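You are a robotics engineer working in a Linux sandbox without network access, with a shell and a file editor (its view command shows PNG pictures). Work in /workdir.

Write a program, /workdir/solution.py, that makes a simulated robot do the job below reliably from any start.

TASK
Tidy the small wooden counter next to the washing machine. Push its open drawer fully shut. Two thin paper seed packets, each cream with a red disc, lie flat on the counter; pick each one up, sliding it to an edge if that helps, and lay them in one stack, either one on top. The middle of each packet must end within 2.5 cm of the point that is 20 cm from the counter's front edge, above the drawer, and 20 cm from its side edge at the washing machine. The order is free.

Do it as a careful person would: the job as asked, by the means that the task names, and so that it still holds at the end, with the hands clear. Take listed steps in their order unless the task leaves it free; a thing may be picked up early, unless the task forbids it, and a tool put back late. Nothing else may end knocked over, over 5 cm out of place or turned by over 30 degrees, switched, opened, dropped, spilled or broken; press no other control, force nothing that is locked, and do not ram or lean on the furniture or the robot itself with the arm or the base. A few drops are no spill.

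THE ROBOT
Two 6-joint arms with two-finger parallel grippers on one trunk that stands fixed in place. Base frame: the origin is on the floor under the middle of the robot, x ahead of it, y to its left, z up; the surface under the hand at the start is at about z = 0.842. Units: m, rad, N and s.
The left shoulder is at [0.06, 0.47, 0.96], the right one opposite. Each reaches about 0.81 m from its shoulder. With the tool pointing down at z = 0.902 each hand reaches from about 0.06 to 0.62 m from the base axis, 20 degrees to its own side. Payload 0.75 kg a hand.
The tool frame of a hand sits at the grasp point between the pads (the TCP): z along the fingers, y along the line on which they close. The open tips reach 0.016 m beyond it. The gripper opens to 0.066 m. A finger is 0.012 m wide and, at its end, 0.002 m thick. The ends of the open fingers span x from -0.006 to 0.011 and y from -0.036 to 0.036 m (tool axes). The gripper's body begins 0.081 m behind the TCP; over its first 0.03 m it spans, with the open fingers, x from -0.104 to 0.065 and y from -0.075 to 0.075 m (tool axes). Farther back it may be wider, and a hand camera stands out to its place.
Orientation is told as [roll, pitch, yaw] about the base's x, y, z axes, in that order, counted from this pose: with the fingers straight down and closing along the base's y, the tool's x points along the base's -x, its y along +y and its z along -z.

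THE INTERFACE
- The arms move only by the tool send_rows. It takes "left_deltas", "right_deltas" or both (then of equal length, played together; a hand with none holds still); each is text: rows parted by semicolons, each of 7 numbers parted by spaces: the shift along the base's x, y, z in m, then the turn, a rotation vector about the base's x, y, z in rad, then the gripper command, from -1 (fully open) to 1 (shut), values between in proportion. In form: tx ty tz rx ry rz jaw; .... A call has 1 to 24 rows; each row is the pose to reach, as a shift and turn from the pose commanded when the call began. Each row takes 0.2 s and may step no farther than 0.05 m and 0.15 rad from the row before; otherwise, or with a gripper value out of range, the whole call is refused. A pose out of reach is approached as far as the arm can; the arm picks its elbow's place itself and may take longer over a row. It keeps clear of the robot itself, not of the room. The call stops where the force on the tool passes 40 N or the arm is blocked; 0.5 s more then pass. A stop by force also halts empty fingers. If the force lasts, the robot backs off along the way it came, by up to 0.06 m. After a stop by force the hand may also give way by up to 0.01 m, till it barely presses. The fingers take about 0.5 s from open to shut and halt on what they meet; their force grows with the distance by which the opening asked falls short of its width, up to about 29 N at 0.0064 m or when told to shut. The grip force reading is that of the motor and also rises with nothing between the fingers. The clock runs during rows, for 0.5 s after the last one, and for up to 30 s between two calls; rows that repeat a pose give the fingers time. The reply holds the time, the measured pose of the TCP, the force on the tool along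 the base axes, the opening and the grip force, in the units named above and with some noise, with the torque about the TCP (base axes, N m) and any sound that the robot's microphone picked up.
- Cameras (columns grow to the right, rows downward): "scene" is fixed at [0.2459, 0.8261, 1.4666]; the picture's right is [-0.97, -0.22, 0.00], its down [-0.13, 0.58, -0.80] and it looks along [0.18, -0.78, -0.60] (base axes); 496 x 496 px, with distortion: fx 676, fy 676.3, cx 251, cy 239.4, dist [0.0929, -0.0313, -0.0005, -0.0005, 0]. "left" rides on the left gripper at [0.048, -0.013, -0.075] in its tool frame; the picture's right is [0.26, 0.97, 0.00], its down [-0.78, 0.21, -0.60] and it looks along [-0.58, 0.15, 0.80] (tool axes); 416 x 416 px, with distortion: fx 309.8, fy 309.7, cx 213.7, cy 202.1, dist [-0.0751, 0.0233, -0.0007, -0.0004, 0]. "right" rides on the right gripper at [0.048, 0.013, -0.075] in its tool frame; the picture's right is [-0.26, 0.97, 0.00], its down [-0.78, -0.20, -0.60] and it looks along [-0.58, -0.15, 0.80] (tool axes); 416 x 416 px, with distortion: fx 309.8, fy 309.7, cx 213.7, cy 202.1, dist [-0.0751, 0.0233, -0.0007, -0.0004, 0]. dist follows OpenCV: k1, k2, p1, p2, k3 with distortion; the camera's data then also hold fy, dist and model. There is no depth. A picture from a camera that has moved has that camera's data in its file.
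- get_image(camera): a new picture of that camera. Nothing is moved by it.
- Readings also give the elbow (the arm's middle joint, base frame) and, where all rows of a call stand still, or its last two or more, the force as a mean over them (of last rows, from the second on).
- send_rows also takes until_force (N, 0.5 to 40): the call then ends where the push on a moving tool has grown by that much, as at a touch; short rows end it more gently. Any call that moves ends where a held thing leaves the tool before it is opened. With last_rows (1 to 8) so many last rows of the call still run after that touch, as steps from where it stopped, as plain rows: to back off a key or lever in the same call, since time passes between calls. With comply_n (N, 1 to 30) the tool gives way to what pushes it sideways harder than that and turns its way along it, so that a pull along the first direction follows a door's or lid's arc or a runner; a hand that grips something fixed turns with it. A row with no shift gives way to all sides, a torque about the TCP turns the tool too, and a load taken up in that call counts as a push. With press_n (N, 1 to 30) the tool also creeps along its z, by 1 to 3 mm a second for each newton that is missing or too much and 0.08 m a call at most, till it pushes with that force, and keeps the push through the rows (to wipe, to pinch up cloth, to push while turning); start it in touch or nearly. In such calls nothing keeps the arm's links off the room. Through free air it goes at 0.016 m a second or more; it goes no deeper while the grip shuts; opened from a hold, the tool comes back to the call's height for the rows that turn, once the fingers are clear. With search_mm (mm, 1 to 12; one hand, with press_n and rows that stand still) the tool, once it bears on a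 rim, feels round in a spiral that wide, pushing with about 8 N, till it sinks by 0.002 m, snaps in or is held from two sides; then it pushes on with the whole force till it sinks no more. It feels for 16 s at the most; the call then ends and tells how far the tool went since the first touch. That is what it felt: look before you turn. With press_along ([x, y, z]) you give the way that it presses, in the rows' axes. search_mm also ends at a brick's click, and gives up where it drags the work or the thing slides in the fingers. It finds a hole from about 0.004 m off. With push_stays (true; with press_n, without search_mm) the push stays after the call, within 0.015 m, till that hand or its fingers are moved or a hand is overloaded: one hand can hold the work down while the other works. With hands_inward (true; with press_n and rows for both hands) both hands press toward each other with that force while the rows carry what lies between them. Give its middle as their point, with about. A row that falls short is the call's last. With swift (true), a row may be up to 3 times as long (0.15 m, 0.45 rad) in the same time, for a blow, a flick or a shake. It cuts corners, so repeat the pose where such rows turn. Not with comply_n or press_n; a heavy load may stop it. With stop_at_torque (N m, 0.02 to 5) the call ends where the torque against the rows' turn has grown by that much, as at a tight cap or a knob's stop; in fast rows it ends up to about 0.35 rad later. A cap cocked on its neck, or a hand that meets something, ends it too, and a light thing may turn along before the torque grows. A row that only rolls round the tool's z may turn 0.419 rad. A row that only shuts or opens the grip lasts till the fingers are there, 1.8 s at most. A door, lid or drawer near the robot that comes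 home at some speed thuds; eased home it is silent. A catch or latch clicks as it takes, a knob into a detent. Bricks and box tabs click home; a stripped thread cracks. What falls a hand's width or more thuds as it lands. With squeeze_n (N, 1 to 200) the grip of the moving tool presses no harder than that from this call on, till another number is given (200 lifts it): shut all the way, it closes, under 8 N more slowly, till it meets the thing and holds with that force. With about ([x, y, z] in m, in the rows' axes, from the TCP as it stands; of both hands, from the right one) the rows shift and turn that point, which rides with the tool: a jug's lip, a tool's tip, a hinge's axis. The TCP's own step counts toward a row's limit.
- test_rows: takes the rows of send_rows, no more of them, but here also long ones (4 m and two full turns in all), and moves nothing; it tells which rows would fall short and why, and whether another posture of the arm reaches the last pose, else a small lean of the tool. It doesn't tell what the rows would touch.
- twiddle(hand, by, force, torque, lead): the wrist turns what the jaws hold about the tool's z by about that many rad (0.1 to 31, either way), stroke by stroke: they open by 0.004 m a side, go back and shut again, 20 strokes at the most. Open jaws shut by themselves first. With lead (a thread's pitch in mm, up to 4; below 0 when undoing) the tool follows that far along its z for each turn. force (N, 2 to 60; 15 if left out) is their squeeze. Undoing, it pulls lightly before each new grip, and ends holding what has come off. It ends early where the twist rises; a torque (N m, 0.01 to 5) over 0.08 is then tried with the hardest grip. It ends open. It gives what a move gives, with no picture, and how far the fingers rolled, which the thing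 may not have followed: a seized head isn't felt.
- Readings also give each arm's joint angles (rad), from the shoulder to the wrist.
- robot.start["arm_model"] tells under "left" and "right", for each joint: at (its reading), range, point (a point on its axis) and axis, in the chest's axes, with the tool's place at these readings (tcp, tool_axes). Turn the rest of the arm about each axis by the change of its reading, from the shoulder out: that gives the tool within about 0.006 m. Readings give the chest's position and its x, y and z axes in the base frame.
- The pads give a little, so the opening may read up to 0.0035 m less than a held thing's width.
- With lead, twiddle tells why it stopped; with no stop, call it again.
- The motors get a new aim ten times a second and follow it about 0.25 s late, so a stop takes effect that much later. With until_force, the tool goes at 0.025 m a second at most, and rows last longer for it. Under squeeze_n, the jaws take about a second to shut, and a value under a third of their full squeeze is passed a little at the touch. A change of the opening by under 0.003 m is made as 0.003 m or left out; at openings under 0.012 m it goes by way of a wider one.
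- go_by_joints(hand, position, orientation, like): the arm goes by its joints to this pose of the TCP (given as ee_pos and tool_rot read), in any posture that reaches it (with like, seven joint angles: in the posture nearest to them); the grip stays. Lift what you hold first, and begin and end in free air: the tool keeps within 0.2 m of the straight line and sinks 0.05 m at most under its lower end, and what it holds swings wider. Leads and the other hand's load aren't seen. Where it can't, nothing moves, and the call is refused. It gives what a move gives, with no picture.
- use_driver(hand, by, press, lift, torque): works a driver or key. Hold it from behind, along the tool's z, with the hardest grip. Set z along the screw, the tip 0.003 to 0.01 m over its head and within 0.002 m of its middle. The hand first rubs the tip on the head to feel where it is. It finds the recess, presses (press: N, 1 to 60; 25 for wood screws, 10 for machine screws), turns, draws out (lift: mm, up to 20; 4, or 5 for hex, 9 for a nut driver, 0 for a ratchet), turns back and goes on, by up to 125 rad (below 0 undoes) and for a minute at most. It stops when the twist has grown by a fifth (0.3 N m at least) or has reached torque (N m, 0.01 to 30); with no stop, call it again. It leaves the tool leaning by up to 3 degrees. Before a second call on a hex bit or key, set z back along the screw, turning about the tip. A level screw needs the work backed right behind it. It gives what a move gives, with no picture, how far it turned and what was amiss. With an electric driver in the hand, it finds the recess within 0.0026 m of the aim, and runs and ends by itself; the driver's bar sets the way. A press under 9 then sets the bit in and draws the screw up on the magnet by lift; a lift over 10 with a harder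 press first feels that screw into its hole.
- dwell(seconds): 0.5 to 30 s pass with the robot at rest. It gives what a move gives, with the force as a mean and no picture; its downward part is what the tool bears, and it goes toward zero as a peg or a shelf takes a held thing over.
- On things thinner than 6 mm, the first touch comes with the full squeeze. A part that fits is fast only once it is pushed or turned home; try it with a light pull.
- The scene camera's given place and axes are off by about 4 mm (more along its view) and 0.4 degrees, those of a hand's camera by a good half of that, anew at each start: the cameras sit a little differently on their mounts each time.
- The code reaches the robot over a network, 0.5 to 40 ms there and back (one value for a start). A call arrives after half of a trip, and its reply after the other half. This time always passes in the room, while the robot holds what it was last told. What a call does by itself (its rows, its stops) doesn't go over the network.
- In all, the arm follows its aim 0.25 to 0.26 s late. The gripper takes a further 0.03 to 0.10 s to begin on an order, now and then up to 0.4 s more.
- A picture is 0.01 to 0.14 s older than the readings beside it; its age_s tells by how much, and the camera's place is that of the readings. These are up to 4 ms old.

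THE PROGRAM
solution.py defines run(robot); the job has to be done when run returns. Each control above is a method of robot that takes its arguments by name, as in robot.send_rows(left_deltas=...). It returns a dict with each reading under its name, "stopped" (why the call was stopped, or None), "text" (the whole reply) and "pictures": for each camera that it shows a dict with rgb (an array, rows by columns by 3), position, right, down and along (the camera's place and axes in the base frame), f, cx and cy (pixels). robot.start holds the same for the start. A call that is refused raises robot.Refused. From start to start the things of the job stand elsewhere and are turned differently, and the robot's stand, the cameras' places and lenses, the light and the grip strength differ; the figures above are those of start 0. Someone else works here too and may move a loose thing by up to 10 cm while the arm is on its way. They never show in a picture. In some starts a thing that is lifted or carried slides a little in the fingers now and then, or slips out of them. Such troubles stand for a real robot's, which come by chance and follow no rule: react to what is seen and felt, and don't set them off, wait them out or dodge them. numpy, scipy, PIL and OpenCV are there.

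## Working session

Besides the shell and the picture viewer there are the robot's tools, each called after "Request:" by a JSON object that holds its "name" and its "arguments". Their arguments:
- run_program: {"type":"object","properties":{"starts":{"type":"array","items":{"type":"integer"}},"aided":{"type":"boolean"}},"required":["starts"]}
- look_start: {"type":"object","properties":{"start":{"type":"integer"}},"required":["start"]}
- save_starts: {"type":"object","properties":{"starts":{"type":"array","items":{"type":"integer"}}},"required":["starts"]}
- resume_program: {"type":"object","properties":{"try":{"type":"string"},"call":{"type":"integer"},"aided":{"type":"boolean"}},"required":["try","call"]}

Start 0 reads:
time: 0.0
left_ee_pos: [0.3731, 0.2416, 1.0523]
left_tool_rot: [0.005, 0.011, 0.0]
left_contact_force: [-0.3, -0.8, 0.5]
left_torque: [0.04, 0.02, 0.0]
left_opening: 0.066
left_gripper_force: 0.0
left_joint angles: [0.628, 0.103, 0.0, 1.47, 0.003, 1.583, 0.628]
left_elbow: [0.133, 0.4169, 1.2521]
right_ee_pos: [0.3497, -0.0562, 1.0078]
right_tool_rot: [-0.01, 0.009, 0.0]
right_contact_force: [0.6, 0.4, 1.0]
right_torque: [-0.04, 0.05, 0.01]
right_opening: 0.066
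right_gripper_force: 0.1
right_joint angles: [0.96, 0.557, 0.0, 0.932, 0.002, 1.667, 0.958]
right_elbow: [0.1801, -0.299, 1.1831]
chest position: [-0.0, 0.0, 0.96]
chest axes: [[1.0, -0.0002, 0.0], [0.0002, 1.0, 0.0], [0.0, 0.0, 1.0]]
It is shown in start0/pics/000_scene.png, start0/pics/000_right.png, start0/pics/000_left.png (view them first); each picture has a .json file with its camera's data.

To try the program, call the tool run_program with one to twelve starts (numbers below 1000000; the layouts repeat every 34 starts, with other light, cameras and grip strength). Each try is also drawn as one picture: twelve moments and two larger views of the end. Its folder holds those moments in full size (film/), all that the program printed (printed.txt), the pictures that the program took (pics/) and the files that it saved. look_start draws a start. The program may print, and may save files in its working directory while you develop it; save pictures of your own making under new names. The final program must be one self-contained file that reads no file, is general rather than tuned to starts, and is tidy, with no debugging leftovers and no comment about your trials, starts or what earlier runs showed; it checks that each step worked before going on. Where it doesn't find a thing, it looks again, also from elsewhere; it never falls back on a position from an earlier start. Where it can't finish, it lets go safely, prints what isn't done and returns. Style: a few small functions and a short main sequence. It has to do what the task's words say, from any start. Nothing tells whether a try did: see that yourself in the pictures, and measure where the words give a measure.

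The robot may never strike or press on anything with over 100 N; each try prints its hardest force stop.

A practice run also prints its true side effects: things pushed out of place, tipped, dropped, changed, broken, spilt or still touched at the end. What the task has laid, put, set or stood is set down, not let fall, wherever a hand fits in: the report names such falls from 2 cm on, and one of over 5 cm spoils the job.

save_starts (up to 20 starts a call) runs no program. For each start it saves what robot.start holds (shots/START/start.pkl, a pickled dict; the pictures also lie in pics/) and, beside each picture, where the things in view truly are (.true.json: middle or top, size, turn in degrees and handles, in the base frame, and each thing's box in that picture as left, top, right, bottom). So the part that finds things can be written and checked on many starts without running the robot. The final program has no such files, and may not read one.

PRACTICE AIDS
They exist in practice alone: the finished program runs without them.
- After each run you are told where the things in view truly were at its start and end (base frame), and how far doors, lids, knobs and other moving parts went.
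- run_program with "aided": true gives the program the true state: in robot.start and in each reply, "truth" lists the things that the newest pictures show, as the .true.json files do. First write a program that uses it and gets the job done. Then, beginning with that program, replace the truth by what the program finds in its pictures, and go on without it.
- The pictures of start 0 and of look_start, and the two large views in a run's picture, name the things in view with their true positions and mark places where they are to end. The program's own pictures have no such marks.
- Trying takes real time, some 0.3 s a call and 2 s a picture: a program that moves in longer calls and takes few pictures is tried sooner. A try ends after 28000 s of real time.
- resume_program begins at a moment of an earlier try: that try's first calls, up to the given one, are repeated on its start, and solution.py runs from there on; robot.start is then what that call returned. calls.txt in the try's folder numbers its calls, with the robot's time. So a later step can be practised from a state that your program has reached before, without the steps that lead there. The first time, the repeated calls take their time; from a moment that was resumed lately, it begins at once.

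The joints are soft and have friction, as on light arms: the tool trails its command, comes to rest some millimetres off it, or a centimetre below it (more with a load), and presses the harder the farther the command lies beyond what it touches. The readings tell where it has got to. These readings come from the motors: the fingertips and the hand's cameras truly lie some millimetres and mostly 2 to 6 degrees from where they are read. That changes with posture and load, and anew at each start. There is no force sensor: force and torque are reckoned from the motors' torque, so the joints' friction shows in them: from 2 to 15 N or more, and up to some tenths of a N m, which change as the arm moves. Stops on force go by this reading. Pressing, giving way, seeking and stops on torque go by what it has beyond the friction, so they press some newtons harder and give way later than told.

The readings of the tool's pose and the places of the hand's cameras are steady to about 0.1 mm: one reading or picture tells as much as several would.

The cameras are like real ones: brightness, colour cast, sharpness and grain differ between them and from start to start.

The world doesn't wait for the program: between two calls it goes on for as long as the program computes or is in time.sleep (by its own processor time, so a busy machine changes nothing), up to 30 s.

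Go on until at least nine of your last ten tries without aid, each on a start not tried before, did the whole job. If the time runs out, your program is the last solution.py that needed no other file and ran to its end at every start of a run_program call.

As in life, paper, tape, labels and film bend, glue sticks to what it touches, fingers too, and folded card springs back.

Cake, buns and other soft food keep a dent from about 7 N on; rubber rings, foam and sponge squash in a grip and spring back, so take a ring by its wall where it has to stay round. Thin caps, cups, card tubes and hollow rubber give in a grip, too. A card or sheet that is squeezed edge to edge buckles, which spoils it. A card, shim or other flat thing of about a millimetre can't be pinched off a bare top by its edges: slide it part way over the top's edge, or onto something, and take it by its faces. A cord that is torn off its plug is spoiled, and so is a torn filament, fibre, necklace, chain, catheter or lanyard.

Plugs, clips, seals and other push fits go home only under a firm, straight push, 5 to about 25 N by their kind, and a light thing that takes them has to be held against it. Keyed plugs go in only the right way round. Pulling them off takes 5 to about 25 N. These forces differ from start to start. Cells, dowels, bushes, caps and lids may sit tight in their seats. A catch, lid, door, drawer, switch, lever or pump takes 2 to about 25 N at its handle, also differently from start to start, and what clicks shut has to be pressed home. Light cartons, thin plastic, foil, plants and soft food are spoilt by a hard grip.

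```bash
cd /workdir; ls -laR . | head -50; cat start0/pics/*.json; nproc; python3 -V; pip list 2>/dev/null
```

```text
.:
total 16
drwxr-xr-x  4 agent agent 4096 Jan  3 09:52 .
drwxr-xr-x 22 root  root  4096 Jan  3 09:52 ..
drwxr-xr-x  2 agent agent 4096 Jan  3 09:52 pics
drwxr-xr-x  3 agent agent 4096 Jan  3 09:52 start0

./pics:
total 8
drwxr-xr-x 2 agent agent 4096 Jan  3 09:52 .
drwxr-xr-x 4 agent agent 4096 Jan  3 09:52 ..

./start0:
total 12
drwxr-xr-x 3 agent agent 4096 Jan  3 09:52 .
drwxr-xr-x 4 agent agent 4096 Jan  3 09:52 ..
drwxr-xr-x 2 agent agent 4096 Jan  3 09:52 pics

./start0/pics:
total 812
drwxr-xr-x 2 agent agent   4096 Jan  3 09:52 .
drwxr-xr-x 3 agent agent   4096 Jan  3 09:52 ..
-rw-r--r-- 1 agent agent    275 Jan  1  1970 000_left.json
-rw-r--r-- 1 agent agent 239792 Jan  1  1970 000_left.png
-rw-r--r-- 1 agent agent    281 Jan  1  1970 000_right.json
-rw-r--r-- 1 agent agent 234651 Jan  1  1970 000_right.png
-rw-r--r-- 1 agent agent    276 Jan  1  1970 000_scene.json
-rw-r--r-- 1 agent agent 329032 Jan  1  1970 000_scene.png
{"position": [0.3253, 0.2278, 1.1271], "right": [-0.2558, 0.9667, 0.0054], "down": [0.7813, 0.2035, 0.59], "along": [0.5693, 0.1551, -0.8073], "f": 309.8, "cx": 213.7, "cy": 202.1, "fy": 309.7, "dist": [-0.0751, 0.0233, -0.0007, -0.0004, 0], "model": "radial", "age_s": 0.05}{"position": [0.3035, -0.0431, 1.0817], "right": [0.2553, 0.9667, -0.0145], "down": [0.7802, -0.1971, 0.5937], "along": [0.5711, -0.1629, -0.8045], "f": 309.8, "cx": 213.7, "cy": 202.1, "fy": 309.7, "dist": [-0.0751, 0.0233, -0.0007, -0.0004, 0], "model": "radial", "age_s": 0.052}{"position": [0.2459, 0.8261, 1.4666], "right": [-0.975, -0.2224, 0.0], "down": [-0.133, 0.5832, -0.8013], "along": [0.1782, -0.7813, -0.5982], "f": 676.0, "cx": 251.0, "cy": 239.4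, "fy": 676.3, "dist": [0.0929, -0.0313, -0.0005, -0.0005, 0], "model": "radial", "age_s": 0.05}2
Python 3.13.15
```

View /workdir/start0/pics/000_scene.png

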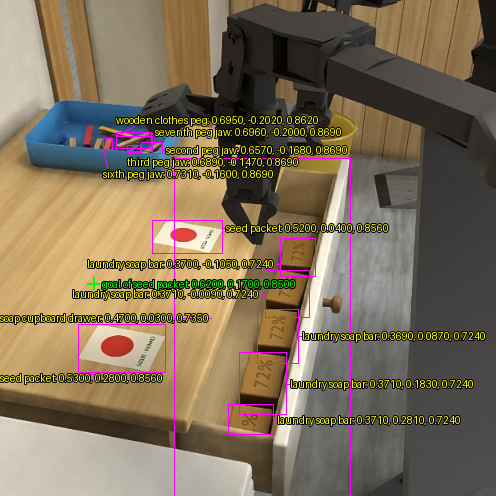

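View /workdir/start0/pics/000_right.png

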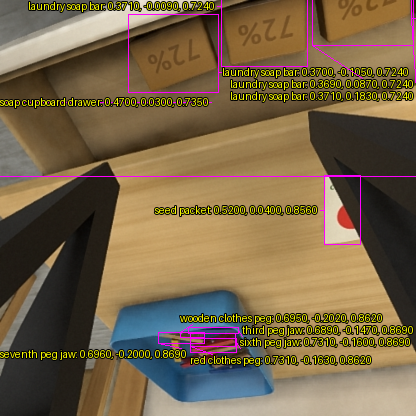

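View /workdir/start0/pics/000_left.png

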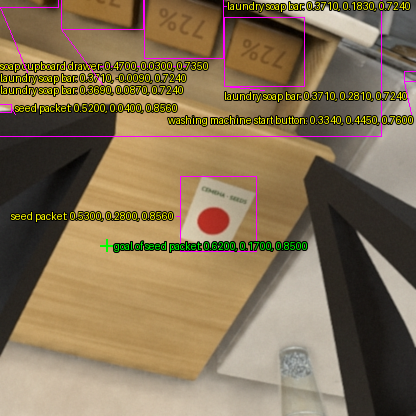

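Request:
{"name": "save_starts", "arguments": {"starts": [0,1,2,3,4,5,6,7,8,9,10,11,12,13,14,15,16,17,18,19]}}

```text
shots/0: start.pkl, pics/000_scene.true.json, pics/000_right.true.json, pics/000_left.true.json
shots/1: start.pkl, pics/000_scene.true.json, pics/000_right.true.json, pics/000_left.true.json
shots/2: start.pkl, pics/000_scene.true.json, pics/000_right.true.json, pics/000_left.true.json
shots/3: start.pkl, pics/000_scene.true.json, pics/000_right.true.json, pics/000_left.true.json
shots/4: start.pkl, pics/000_scene.true.json, pics/000_right.true.json, pics/000_left.true.json
shots/5: start.pkl, pics/000_scene.true.json, pics/000_right.true.json, pics/000_left.true.json
shots/6: start.pkl, pics/000_scene.true.json, pics/000_right.true.json, pics/000_left.true.json
shots/7: start.pkl, pics/000_scene.true.json, pics/000_right.true.json, pics/000_left.true.json
shots/8: start.pkl, pics/000_scene.true.json, pics/000_right.true.json, pics/000_left.true.json
shots/9: start.pkl, pics/000_scene.true.json, pics/000_right.true.json, pics/000_left.true.json
shots/10: start.pkl, pics/000_scene.true.json, pics/000_right.true.json, pics/000_left.true.json
shots/11: start.pkl, pics/000_scene.true.json, pics/000_right.true.json, pics/000_left.true.json
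shots/12: start.pkl, pics/000_scene.true.json, pics/000_right.true.json, pics/000_left.true.json
shots/13: start.pkl, pics/000_scene.true.json, pics/000_right.true.json, pics/000_left.true.json
shots/14: start.pkl, pics/000_scene.true.json, pics/000_right.true.json, pics/000_left.true.json
shots/15: start.pkl, pics/000_scene.true.json, pics/000_right.true.json, pics/000_left.true.json
shots/16: start.pkl, pics/000_scene.true.json, pics/000_right.true.json, pics/000_left.true.json
shots/17: start.pkl, pics/000_scene.true.json, pics/000_right.true.json, pics/000_left.true.json
shots/18: start.pkl, pics/000_scene.true.json, pics/000_right.true.json, pics/000_left.true.json
shots/19: start.pkl, pics/000_scene.true.json, pics/000_right.true.json, pics/000_left.true.json
```

Request:
{"name": "look_start", "arguments": {"start": 1}}

```text
time: 0.0
left_ee_pos: [0.3403, 0.2441, 1.0309]
left_tool_rot: [0.009, 0.009, -0.003]
left_contact_force: [-0.4, -0.5, 0.9]
left_torque: [0.04, 0.03, 0.0]
left_opening: 0.066
left_gripper_force: 0.0
left_joint angles: [0.679, 0.016, 0.0, 1.651, -0.002, 1.489, 0.675]
left_elbow: [0.11, 0.43, 1.2592]
right_ee_pos: [0.3474, -0.0676, 1.0087]
right_tool_rot: [-0.01, 0.007, 0.0]
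right_contact_force: [0.8, 1.6, 1.4]
right_torque: [-0.06, 0.06, 0.02]
right_opening: 0.066
right_gripper_force: 0.1
right_joint angles: [0.951, 0.506, 0.0, 1.014, 0.0, 1.634, 0.949]
right_elbow: [0.175, -0.3092, 1.1929]
chest position: [-0.0, 0.0001, 0.96]
chest axes: [[1.0, 0.0, 0.0], [0.0, 1.0, 0.0], [0.0, 0.0, 1.0]]
pictures: runs/002_start1/pics/000_scene.png, runs/002_start1/pics/000_right.png, runs/002_start1/pics/000_left.png
```

Request:
{"name": "save_starts", "arguments": {"starts": [20,21,22,23,24,25,26,27,28,29,30,31,32,33]}}

```text
shots/20: start.pkl, pics/000_scene.true.json, pics/000_right.true.json, pics/000_left.true.json
shots/21: start.pkl, pics/000_scene.true.json, pics/000_right.true.json, pics/000_left.true.json
shots/22: start.pkl, pics/000_scene.true.json, pics/000_right.true.json, pics/000_left.true.json
shots/23: start.pkl, pics/000_scene.true.json, pics/000_right.true.json, pics/000_left.true.json
shots/24: start.pkl, pics/000_scene.true.json, pics/000_right.true.json, pics/000_left.true.json
shots/25: start.pkl, pics/000_scene.true.json, pics/000_right.true.json, pics/000_left.true.json
shots/26: start.pkl, pics/000_scene.true.json, pics/000_right.true.json, pics/000_left.true.json
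shots/27: start.pkl, pics/000_scene.true.json, pics/000_right.true.json, pics/000_left.true.json
shots/28: start.pkl, pics/000_scene.true.json, pics/000_right.true.json, pics/000_left.true.json
shots/29: start.pkl, pics/000_scene.true.json, pics/000_right.true.json, pics/000_left.true.json
shots/30: start.pkl, pics/000_scene.true.json, pics/000_right.true.json, pics/000_left.true.json
shots/31: start.pkl, pics/000_scene.true.json, pics/000_right.true.json, pics/000_left.true.json
shots/32: start.pkl, pics/000_scene.true.json, pics/000_right.true.json, pics/000_left.true.json
shots/33: start.pkl, pics/000_scene.true.json, pics/000_right.true.json, pics/000_left.true.json
```

```bash
cd /workdir; ls shots/0 shots/0/pics; cat shots/0/pics/000_scene.true.json; echo; python3 -c "
import pickle
d=pickle.load(open('shots/0/start.pkl','rb'))
for k,v in d.items():
    if k=='pictures':
        for c,p in v.items(): print(c,{a:(b if a!='rgb' else b.shape) for a,b in p.items()})
    else: print(k,':',v)
"; python3 -c "import cv2,scipy,numpy;print(cv2.__version__,scipy.__version__,numpy.__version__)"; python3 -c "import matplotlib"
```

```text
shots/0:
pics
start.pkl

shots/0/pics:
000_left.json
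000_left.png
000_left.true.json
000_right.json
000_right.png
000_right.true.json
000_scene.json
000_scene.png
000_scene.true.json
{"time_s": 0.0, "things": [{"name": "soap cupboard drawer", "centre": [0.47, 0.03, 0.735], "handles": [[0.287, 0.03, 0.755]], "moves": "slides", "axis": [-1.0, 0.0, 0.0], "now": 0.12, "shut_open": [0.0, 0.336], "box": [174, 158, 350, 499]}, {"name": "seed packet", "centre": [0.53, 0.28, 0.856], "corners": [[0.575, 0.249, 0.855], [0.576, 0.309, 0.855], [0.486, 0.311, 0.855], [0.485, 0.251, 0.855]], "top_z": 0.856, "own_corners": [[0.575, 0.249, 0.855], [0.576, 0.309, 0.855], [0.486, 0.311, 0.855], [0.485, 0.251, 0.855]], "lies_open": 1.0, "box": [78, 324, 165, 372]}, {"name": "folding top", "top": [0.65, 0.03, 0.855], "size": [0.64, 0.4], "yaw": -90.0}, {"name": "seed packet", "centre": [0.52, 0.04, 0.856], "corners": [[0.567, 0.067, 0.855], [0.477, 0.072, 0.855], [0.473, 0.013, 0.855], [0.563, 0.008, 0.855]], "top_z": 0.856, "own_corners": [[0.563, 0.008, 0.855], [0.567, 0.067, 0.855], [0.477, 0.072, 0.855], [0.473, 0.013, 0.855]], "lies_open": 1.0, "box": [152, 220, 222, 253]}, {"name": "laundry soap bar", "centre": [0.371, -0.009, 0.724], "size": [0.08, 0.055, 0.035], "yaw": -94.0, "tilt": 0, "foot_top_z": [0.707, 0.742], "box": [265, 270, 309, 317]}, {"name": "laundry soap bar", "centre": [0.37, -0.105, 0.724], "size": [0.08, 0.055, 0.035], "yaw": -86.0, "tilt": 0, "foot_top_z": [0.707, 0.742], "box": [280, 238, 315, 276]}, {"name": "laundry soap bar", "centre": [0.369, 0.087, 0.724], "size": [0.08, 0.055, 0.035], "yaw": -86.0, "tilt": 0, "foot_top_z": [0.707, 0.742], "box": [257, 309, 298, 363]}, {"name": "laundry soap bar", "centre": [0.371, 0.281, 0.724], "size": [0.08, 0.055, 0.035], "yaw": -88.0, "tilt": 0, "foot_top_z": [0.707, 0.742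], "box": [228, 404, 273, 434]}, {"name": "laundry soap bar", "centre": [0.371, 0.183, 0.724], "size": [0.08, 0.055, 0.035], "yaw": -88.0, "tilt": 0, "foot_top_z": [0.707, 0.742], "box": [239, 352, 286, 414]}, {"name": "second peg jaw", "centre": [0.657, -0.168, 0.869], "handles": [[0.667, -0.14, 0.87]], "moves": "turns", "axis": [-0.94, 0.34, 0.0], "pivot": [0.657, -0.168, 0.865], "now": -0.0, "shut_open": [0.0, 9.0], "box": [141, 142, 162, 153]}, {"name": "washing machine start button", "centre": [0.334, 0.445, 0.76], "handles": [[0.332, 0.445, 0.76]], "moves": "slides", "axis": [1.0, 0.0, 0.0], "now": -0.0, "shut_open": [0.0, 0.002]}, {"name": "third peg jaw", "centre": [0.689, -0.147, 0.869], "handles": [[0.683, -0.176, 0.87]], "moves": "turns", "axis": [0.98, -0.2, 0.0], "pivot": [0.689, -0.147, 0.865], "now": -0.0, "shut_open": [0.0, 9.0], "box": [127, 145, 140, 152]}, {"name": "seventh peg jaw", "centre": [0.696, -0.2, 0.869], "handles": [[0.68, -0.226, 0.87]], "moves": "turns", "axis": [0.84, -0.54, 0.0], "pivot": [0.696, -0.201, 0.865], "now": -0.0, "shut_open": [0.0, 9.0], "box": [116, 132, 151, 148]}, {"name": "wooden clothes peg", "centre": [0.695, -0.202, 0.862], "size": [0.072, 0.01, 0.006], "yaw": 57.0, "tilt": 0, "foot_top_z": [0.859, 0.865], "box": [116, 136, 152, 151]}, {"name": "sixth peg jaw", "centre": [0.731, -0.16, 0.869], "handles": [[0.738, -0.19, 0.87]], "moves": "turns", "axis": [0.97, 0.24, 0.0], "pivot": [0.731, -0.161, 0.865], "now": -0.0, "shut_open": [0.0, 9.0], "box": [103, 138, 112, 149]}, {"name": "red clothes peg", "centre": [0.731, -0.163, 0.862], "size": [0.072, 0.01, 0.006], "yaw": 104.0, "tilt": 0, "foot_top_z": [0.859, 0.865]}]}
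stopped : None
text : time: 0.0
left_ee_pos: [0.3731, 0.2416, 1.0523]
left_tool_rot: [0.005, 0.011, 0.0]
left_contact_force: [-0.3, -0.8, 0.5]
left_torque: [0.04, 0.02, 0.0]
left_opening: 0.066
left_gripper_force: 0.0
left_joint angles: [0.628, 0.103, 0.0, 1.47, 0.003, 1.583, 0.628]
left_elbow: [0.133, 0.4169, 1.2521]
right_ee_pos: [0.3497, -0.0562, 1.0078]
right_tool_rot: [-0.01, 0.009, 0.0]
right_contact_force: [0.6, 0.4, 1.0]
right_torque: [-0.04, 0.05, 0.01]
right_opening: 0.066
right_gripper_force: 0.1
right_joint angles: [0.96, 0.557, 0.0, 0.932, 0.002, 1.667, 0.958]
right_elbow: [0.1801, -0.299, 1.1831]
chest position: [-0.0, 0.0, 0.96]
chest axes: [[1.0, -0.0002, 0.0], [0.0002, 1.0, 0.0], [0.0, 0.0, 1.0]]
time : 0.0
left_ee_pos : [0.3731, 0.2416, 1.0523]
left_tool_rot : [0.005, 0.011, 0.0]
left_contact_force : [-0.3, -0.8, 0.5]
left_torque : [0.04, 0.02, 0.0]
left_opening : 0.066
left_gripper_force : 0.0
left_joint angles : [0.628, 0.103, 0.0, 1.47, 0.003, 1.583, 0.628]
left_elbow : [0.133, 0.4169, 1.2521]
right_ee_pos : [0.3497, -0.0562, 1.0078]
right_tool_rot : [-0.01, 0.009, 0.0]
right_contact_force : [0.6, 0.4, 1.0]
right_torque : [-0.04, 0.05, 0.01]
right_opening : 0.066
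right_gripper_force : 0.1
right_joint angles : [0.96, 0.557, 0.0, 0.932, 0.002, 1.667, 0.958]
right_elbow : [0.1801, -0.299, 1.1831]
chest position : [-0.0, 0.0, 0.96]
chest axes : [[1.0, -0.0002, 0.0], [0.0002, 1.0, 0.0], [0.0, 0.0, 1.0]]
scene {'position': array([0.2459, 0.8261, 1.4666]), 'right': array([-0.975 , -0.2224,  0.    ]), 'down': array([-0.133 ,  0.5832, -0.8013]), 'along': array([ 0.1782, -0.7813, -0.5982]), 'f': 676.0, 'cx': 251.0, 'cy': 239.4, 'fy': 676.3, 'dist': array([ 0.0929, -0.0313, -0.0005, -0.0005,  0.    ]), 'model': 'radial', 'age_s': 0.05, 'rgb': (496, 496, 3)}
right {'position': array([ 0.3035, -0.0431,  1.0817]), 'right': array([ 0.2553,  0.9667, -0.0145]), 'down': array([ 0.7802, -0.1971,  0.5937]), 'along': array([ 0.5711, -0.1629, -0.8045]), 'f': 309.8, 'cx': 213.7, 'cy': 202.1, 'fy': 309.7, 'dist': array([-0.0751,  0.0233, -0.0007, -0.0004,  0.    ]), 'model': 'radial', 'age_s': 0.052, 'rgb': (416, 416, 3)}
left {'position': array([0.3253, 0.2278, 1.1271]), 'right': array([-0.2558,  0.9667,  0.0054]), 'down': array([0.7813, 0.2035, 0.59  ]), 'along': array([ 0.5693,  0.1551, -0.8073]), 'f': 309.8, 'cx': 213.7, 'cy': 202.1, 'fy': 309.7, 'dist': array([-0.0751,  0.0233, -0.0007, -0.0004,  0.    ]), 'model': 'radial', 'age_s': 0.05, 'rgb': (416, 416, 3)}
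arm_model : {'left': {'at': [0.62919, 0.10245, 0.0, 1.46869, 0.00297, 1.58214, 0.62867], 'range': [[-3.05433, 3.05433], [-1.81514, 1.22173], [0.0, 0.0], [0.03491, 3.10669], [-3.05433, 3.05433], [-1.8326, 2.19911], [-3.05433, 3.05433]], 'point': [[0.06, 0.47, -0.048], [0.06, 0.47, 0.0], [0.06, 0.47, 0.0], [0.1327, 0.4171, 0.2923], [0.2944, 0.2994, 0.2922], [0.3753, 0.2405, 0.2922], [0.3741, 0.241, 0.1875]], 'axis': [[0.0, 0.0, -1.0], [0.5885, 0.8085, 0.0], [0.0, 0.0, 0.0], [0.5885, 0.8085, 0.0], [-0.8085, 0.5885, 0.0005], [0.5885, 0.8085, -0.003], [0.0113, -0.0045, 0.9999]], 'slides': [False, False, False, False, False, False, False], 'tcp': [0.3731, 0.2414, 0.0925], 'tool_axes': [[-0.9999, -0.0004, 0.0105], [-0.0003, 1.0, 0.0045], [-0.0105, 0.0045, -0.9999]]}, 'right': {'at': [0.95923, 0.55659, 0.0, 0.9327, 0.0014, 1.66696, 0.95749], 'range': [[-3.05433, 3.05433], [-1.81514, 1.22173], [0.0, 0.0], [0.03491, 3.10669], [-3.05433, 3.05433], [-1.8326, 2.19911], [-3.05433, 3.05433]], 'point': [[0.06, -0.47, -0.0481], [0.06, -0.47, 0.0], [0.06, -0.47, 0.0], [0.18, -0.2988, 0.2233], [0.2945, -0.1356, 0.2395], [0.3517, -0.054, 0.2476], [0.3507, -0.0552, 0.1429]], 'axis': [[0.0, 0.0, 1.0], [-0.8188, 0.5741, 0.0], [0.0, 0.0, 0.0], [-0.8188, 0.5741, 0.0], [0.5722, 0.816, 0.0813], [-0.8188, 0.574, 0.0014], [-0.0096, -0.0112, -0.9999]], 'slides': [False, False, False, False, False, False, False], 'tcp': [0.3499, -0.0563, 0.0479], 'tool_axes': [[-1.0, -0.001, 0.0088], [-0.0011, 0.9999, -0.0112], [-0.0088, -0.0112, -0.9999]]}}
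4.12.0 1.16.1 2.3.5Traceback (most recent call last):
  File "<string>", line 1, in <module>
    import matplotlib
ModuleNotFoundError: No module named 'matplotlib'
```

```bash
cd /workdir; mkdir -p dev; cat > dev/tab.py <<'E'
import pickle,json,numpy as np,cv2
for s in range(34):
    d=pickle.load(open(f'shots/{s}/start.pkl','rb'))
    th={}
    P=[]
    for c in ['scene','left','right']:
        for t in json.load(open(f'shots/{s}/pics/000_{c}.true.json'))['things']:
            if t['name']=='seed packet':
                if not any(np.allclose(t['centre'],p['centre']) for p in P): P.append(t)
            else: th[t['name']]=t
    dr=th.get('soap cupboard drawer'); top=th.get('folding top')
    out=f"{s:2d} top {top['top']} {top['size']} {top['yaw']} dr {dr['centre']} h {dr['handles'][0]} now {dr['now']} ax {dr['axis'][:2]}"
    for p in P:
        c=np.array(p['own_corners']); e=c[2]-c[1]
        out+=f" | {p['centre'][:2]} {np.degrees(np.arctan2(-e[1],-e[0])):.0f}"
    out+=f" cam {d['pictures']['scene']['position'].round(2)} L {d['left_ee_pos']} R {d['right_ee_pos']}"
    print(out)
    if s in(0,1,2,3): print(sorted(th))
ims=[pickle.load(open(f'shots/{s}/start.pkl','rb'))['pictures']['scene']['rgb'] for s in range(34)]
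for k in range(3):
    sub=ims[k*12:k*12+12]
    while len(sub)<12: sub.append(np.zeros_like(ims[0]))
    m=np.vstack([np.hstack(sub[i*4:i*4+4]) for i in range(3)])
    cv2.imwrite(f'dev/m{k}.png',m[...,::-1])
E
python3 dev/tab.py
```

```text
 0 top [0.65, 0.03, 0.855] [0.64, 0.4] -90.0 dr [0.47, 0.03, 0.735] h [0.287, 0.03, 0.755] now 0.12 ax [-1.0, 0.0] | [0.53, 0.28] -1 | [0.52, 0.04] -3 cam [0.25 0.83 1.47] L [0.3731, 0.2416, 1.0523] R [0.3497, -0.0562, 1.0078]
['folding top', 'laundry soap bar', 'red clothes peg', 'second peg jaw', 'seventh peg jaw', 'sixth peg jaw', 'soap cupboard drawer', 'third peg jaw', 'washing machine start button', 'wooden clothes peg']
 1 top [0.7, 0.03, 0.855] [0.64, 0.4] -90.0 dr [0.52, 0.03, 0.735] h [0.337, 0.03, 0.755] now 0.12 ax [-1.0, 0.0] | [0.58, 0.28] -1 | [0.57, 0.04] -4 cam [ 0.32 -1.07  1.66] L [0.3403, 0.2441, 1.0309] R [0.3474, -0.0676, 1.0087]
['blue clothes peg', 'folding top', 'laundry soap bar', 'second peg jaw', 'seventh peg jaw', 'soap cupboard drawer', 'third peg jaw', 'washing machine start button', 'wooden clothes peg']
 2 top [0.65, 0.03, 0.855] [0.64, 0.4] -90.0 dr [0.47, 0.03, 0.735] h [0.287, 0.03, 0.755] now 0.12 ax [-1.0, 0.0] | [0.53, 0.28] -1 | [0.52, 0.041] -3 cam [0.23 0.81 1.49] L [0.3505, 0.2288, 1.0515] R [0.3393, -0.1025, 1.0334]
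['blue clothes peg', 'fifth peg jaw', 'folding top', 'laundry soap bar', 'second peg jaw', 'seventh peg jaw', 'sixth peg jaw', 'soap cupboard drawer', 'third peg jaw', 'wooden clothes peg']
 3 top [0.65, -0.02, 0.855] [0.64, 0.4] -90.0 dr [0.47, -0.02, 0.735] h [0.287, -0.02, 0.755] now 0.12 ax [-1.0, 0.0] | [0.53, 0.23] -1 | [0.52, -0.01] -3 cam [ 0.43 -0.78  1.55] L [0.3136, 0.1657, 1.06] R [0.2627, -0.1241, 1.0775]
['folding top', 'laundry soap bar', 'soap cupboard drawer', 'washing machine start button']
 4 top [0.65, 0.03, 0.855] [0.64, 0.4] -90.0 dr [0.47, 0.03, 0.735] h [0.287, 0.03, 0.755] now 0.12 ax [-1.0, 0.0] | [0.53, 0.28] -1 | [0.52, 0.04] -3 cam [-0.    0.73  1.45] L [0.2946, 0.1971, 1.1244] R [0.2799, -0.0763, 1.0562]
 5 top [0.7, 0.03, 0.855] [0.64, 0.4] -90.0 dr [0.52, 0.03, 0.735] h [0.337, 0.03, 0.755] now 0.12 ax [-1.0, 0.0] | [0.58, 0.28] -1 | [0.57, 0.04] -4 cam [ 0.2  -0.78  1.4 ] L [0.3752, 0.2533, 1.0556] R [0.3473, -0.069, 1.0083]
 6 top [0.7, -0.02, 0.855] [0.64, 0.4] -90.0 dr [0.52, -0.02, 0.735] h [0.337, -0.02, 0.755] now 0.12 ax [-1.0, 0.0] | [0.58, 0.23] -1 | [0.57, -0.01] -3 cam [ 0.56 -0.64  1.7 ] L [0.3233, 0.1442, 1.0588] R [0.3298, -0.1286, 1.0503]
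 7 top [0.65, -0.02, 0.855] [0.64, 0.4] -90.0 dr [0.47, -0.02, 0.735] h [0.287, -0.02, 0.755] now 0.12 ax [-1.0, 0.0] | [0.53, 0.23] -1 | [0.52, -0.01] -4 cam [ 0.34 -0.65  1.68] L [0.3152, 0.1611, 1.0458] R [0.3378, -0.1061, 1.0094]
 8 top [0.7, 0.03, 0.855] [0.64, 0.4] -90.0 dr [0.52, 0.03, 0.735] h [0.337, 0.03, 0.755] now 0.12 ax [-1.0, 0.0] | [0.58, 0.28] -1 | [0.57, 0.04] -3 cam [ 0.32 -1.07  1.65] L [0.3135, 0.1654, 1.103] R [0.34, -0.0991, 1.0087]
 9 top [0.65, -0.02, 0.855] [0.64, 0.4] -90.0 dr [0.47, -0.02, 0.735] h [0.287, -0.02, 0.755] now 0.12 ax [-1.0, 0.0] | [0.53, 0.23] -1 | [0.52, -0.01] -3 cam [-0.11  0.99  1.61] L [0.3088, 0.1751, 1.1159] R [0.2668, -0.1149, 1.0784]
10 top [0.65, -0.02, 0.855] [0.64, 0.4] -90.0 dr [0.47, -0.02, 0.735] h [0.287, -0.02, 0.755] now 0.12 ax [-1.0, 0.0] | [0.53, 0.23] -1 | [0.52, -0.01] -3 cam [ 0.3  -0.99  1.84] L [0.3237, 0.144, 1.0639] R [0.3204, -0.1508, 1.0452]
11 top [0.65, -0.02, 0.855] [0.64, 0.4] -90.0 dr [0.47, -0.02, 0.735] h [0.287, -0.02, 0.755] now 0.12 ax [-1.0, 0.0] | [0.53, 0.23] -1 | [0.518, -0.01] -3 cam [0.09 1.43 1.81] L [0.3846, 0.2197, 1.0096] R [0.3422, -0.0888, 1.0092]
12 top [0.65, -0.02, 0.855] [0.64, 0.4] -90.0 dr [0.47, -0.02, 0.735] h [0.287, -0.02, 0.755] now 0.12 ax [-1.0, 0.0] | [0.53, 0.23] -1 | [0.52, -0.01] -4 cam [0.3  0.76 1.51] L [0.3042, 0.1822, 1.0727] R [0.3335, -0.1188, 1.0096]
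13 top [0.65, -0.02, 0.855] [0.64, 0.4] -90.0 dr [0.47, -0.02, 0.735] h [0.287, -0.02, 0.755] now 0.12 ax [-1.0, 0.0] | [0.53, 0.23] -1 | [0.52, -0.01] -4 cam [0.01 0.71 1.42] L [0.3039, 0.1826, 1.1074] R [0.2717, -0.1029, 1.0739]
14 top [0.65, -0.02, 0.855] [0.64, 0.4] -90.0 dr [0.47, -0.02, 0.735] h [0.287, -0.02, 0.755] now 0.12 ax [-1.0, 0.0] | [0.53, 0.23] -1 | [0.52, -0.01] -3 cam [ 0.4  -0.73  1.61] L [0.317, 0.1586, 1.0593] R [0.2777, -0.0833, 1.0724]
15 top [0.7, -0.02, 0.855] [0.64, 0.4] -90.0 dr [0.52, -0.02, 0.735] h [0.337, -0.02, 0.755] now 0.12 ax [-1.0, 0.0] | [0.58, 0.23] -1 | [0.57, -0.01] -4 cam [ 0.36 -0.84  1.45] L [0.3188, 0.1544, 1.0611] R [0.3317, -0.1239, 1.0087]
16 top [0.65, -0.02, 0.855] [0.64, 0.4] -90.0 dr [0.47, -0.02, 0.735] h [0.287, -0.02, 0.755] now 0.12 ax [-1.0, 0.0] | [0.53, 0.23] -1 | [0.52, -0.01] -3 cam [ 0.1  -0.73  1.51] L [0.3295, 0.13, 1.0325] R [0.2776, -0.0842, 1.0549]
17 top [0.7, -0.02, 0.855] [0.64, 0.4] -90.0 dr [0.52, -0.02, 0.735] h [0.337, -0.02, 0.755] now 0.12 ax [-1.0, 0.0] | [0.58, 0.23] -1 | [0.57, -0.01] -4 cam [ 0.5  -0.63  1.71] L [0.2605, 0.1288, 1.1027] R [0.3276, -0.1335, 1.0096]
18 top [0.7, 0.03, 0.855] [0.64, 0.4] -90.0 dr [0.52, 0.03, 0.735] h [0.337, 0.03, 0.755] now 0.12 ax [-1.0, 0.0] | [0.58, 0.28] -1 | [0.57, 0.04] -4 cam [-0.25  1.01  2.15] L [0.2963, 0.1948, 1.1161] R [0.3434, -0.0843, 1.0079]
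19 top [0.65, -0.02, 0.855] [0.64, 0.4] -90.0 dr [0.47, -0.02, 0.735] h [0.287, -0.02, 0.755] now 0.12 ax [-1.0, 0.0] | [0.53, 0.23] -1 | [0.52, -0.01] -4 cam [0.51 1.02 1.76] L [0.3645, 0.2069, 1.0388] R [0.3414, -0.093, 1.0085]
20 top [0.65, -0.02, 0.855] [0.64, 0.4] -90.0 dr [0.47, -0.02, 0.735] h [0.287, -0.02, 0.755] now 0.12 ax [-1.0, 0.0] | [0.53, 0.23] -1 | [0.52, -0.01] -4 cam [ 0.29 -0.64  1.68] L [0.2628, 0.124, 1.0894] R [0.3367, -0.1097, 1.0082]
21 top [0.65, 0.03, 0.855] [0.64, 0.4] -90.0 dr [0.47, 0.03, 0.735] h [0.287, 0.03, 0.755] now 0.12 ax [-1.0, 0.0] | [0.53, 0.28] -1 | [0.52, 0.04] -4 cam [ 0.44 -0.58  1.7 ] L [0.3314, 0.2558, 1.0847] R [0.2862, -0.0474, 1.0526]
22 top [0.7, 0.03, 0.855] [0.64, 0.4] -90.0 dr [0.52, 0.03, 0.735] h [0.337, 0.03, 0.755] now 0.12 ax [-1.0, 0.0] | [0.58, 0.28] -1 | [0.57, 0.04] -4 cam [ 0.41 -0.73  1.54] L [0.301, 0.187, 1.1009] R [0.3459, -0.0747, 1.0079]
23 top [0.65, -0.02, 0.855] [0.64, 0.4] -90.0 dr [0.47, -0.02, 0.735] h [0.287, -0.02, 0.755] now 0.12 ax [-1.0, 0.0] | [0.53, 0.23] -1 | [0.52, -0.01] -3 cam [ 0.33 -1.06  2.32] L [0.3206, 0.1515, 1.047] R [0.3301, -0.1283, 1.0557]
24 top [0.65, 0.03, 0.855] [0.64, 0.4] -90.0 dr [0.47, 0.03, 0.735] h [0.287, 0.03, 0.755] now 0.12 ax [-1.0, 0.0] | [0.53, 0.28] -1 | [0.52, 0.04] -3 cam [-0.28  0.92  2.23] L [0.4211, 0.2877, 1.0416] R [0.2831, -0.0627, 1.0761]
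25 top [0.7, 0.03, 0.855] [0.64, 0.4] -90.0 dr [0.52, 0.03, 0.735] h [0.337, 0.03, 0.755] now 0.12 ax [-1.0, 0.0] | [0.58, 0.28] -1 | [0.57, 0.04] -3 cam [-0.27  0.9   2.22] L [0.2955, 0.1962, 1.1334] R [0.2798, -0.0769, 1.064]
26 top [0.65, -0.02, 0.855] [0.64, 0.4] -90.0 dr [0.47, -0.02, 0.735] h [0.287, -0.02, 0.755] now 0.12 ax [-1.0, 0.0] | [0.53, 0.23] -1 | [0.52, -0.01] -3 cam [-0.02 -0.98  1.73] L [0.3605, 0.2136, 1.0494] R [0.2752, -0.0921, 1.0653]
27 top [0.65, 0.03, 0.855] [0.64, 0.4] -90.0 dr [0.47, 0.03, 0.735] h [0.287, 0.03, 0.755] now 0.12 ax [-1.0, 0.0] | [0.53, 0.28] -1 | [0.52, 0.04] -4 cam [0.5  0.85 1.46] L [0.3423, 0.241, 1.0851] R [0.3401, -0.0968, 1.0085]
28 top [0.65, -0.02, 0.855] [0.64, 0.4] -90.0 dr [0.47, -0.02, 0.735] h [0.287, -0.02, 0.755] now 0.12 ax [-1.0, 0.0] | [0.53, 0.23] -1 | [0.52, -0.01] -3 cam [-0.48  0.84  2.12] L [0.3066, 0.1779, 1.0956] R [0.3391, -0.1017, 1.0094]
29 top [0.65, -0.02, 0.855] [0.64, 0.4] -90.0 dr [0.47, -0.02, 0.735] h [0.287, -0.02, 0.755] now 0.12 ax [-1.0, 0.0] | [0.53, 0.23] -1 | [0.52, -0.01] -3 cam [ 0.41 -0.62  1.71] L [0.3096, 0.1727, 1.0845] R [0.2746, -0.0941, 1.0825]
30 top [0.7, -0.02, 0.855] [0.64, 0.4] -90.0 dr [0.52, -0.02, 0.735] h [0.337, -0.02, 0.755] now 0.12 ax [-1.0, 0.0] | [0.58, 0.23] -1 | [0.57, -0.01] -4 cam [0.06 0.72 1.41] L [0.3291, 0.1322, 1.0451] R [0.3297, -0.1288, 1.0087]
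31 top [0.65, -0.02, 0.855] [0.64, 0.4] -90.0 dr [0.47, -0.02, 0.735] h [0.287, -0.02, 0.755] now 0.12 ax [-1.0, 0.0] | [0.53, 0.23] -1 | [0.52, -0.01] -3 cam [ 0.41 -0.98  1.86] L [0.3122, 0.1688, 1.0999] R [0.3386, -0.1031, 1.0085]
32 top [0.7, -0.02, 0.855] [0.64, 0.4] -90.0 dr [0.52, -0.02, 0.735] h [0.337, -0.02, 0.755] now 0.12 ax [-1.0, 0.0] | [0.58, 0.23] -1 | [0.57, -0.01] -4 cam [ 0.   -1.05  1.61] L [0.3038, 0.1829, 1.114] R [0.333, -0.121, 1.0093]
33 top [0.65, 0.03, 0.855] [0.64, 0.4] -90.0 dr [0.47, 0.03, 0.735] h [0.287, 0.03, 0.755] now 0.12 ax [-1.0, 0.0] | [0.53, 0.28] -1 | [0.52, 0.04] -4 cam [0.05 0.44 1.73] L [0.3366, 0.2486, 1.0399] R [0.3424, -0.0899, 1.008]
```

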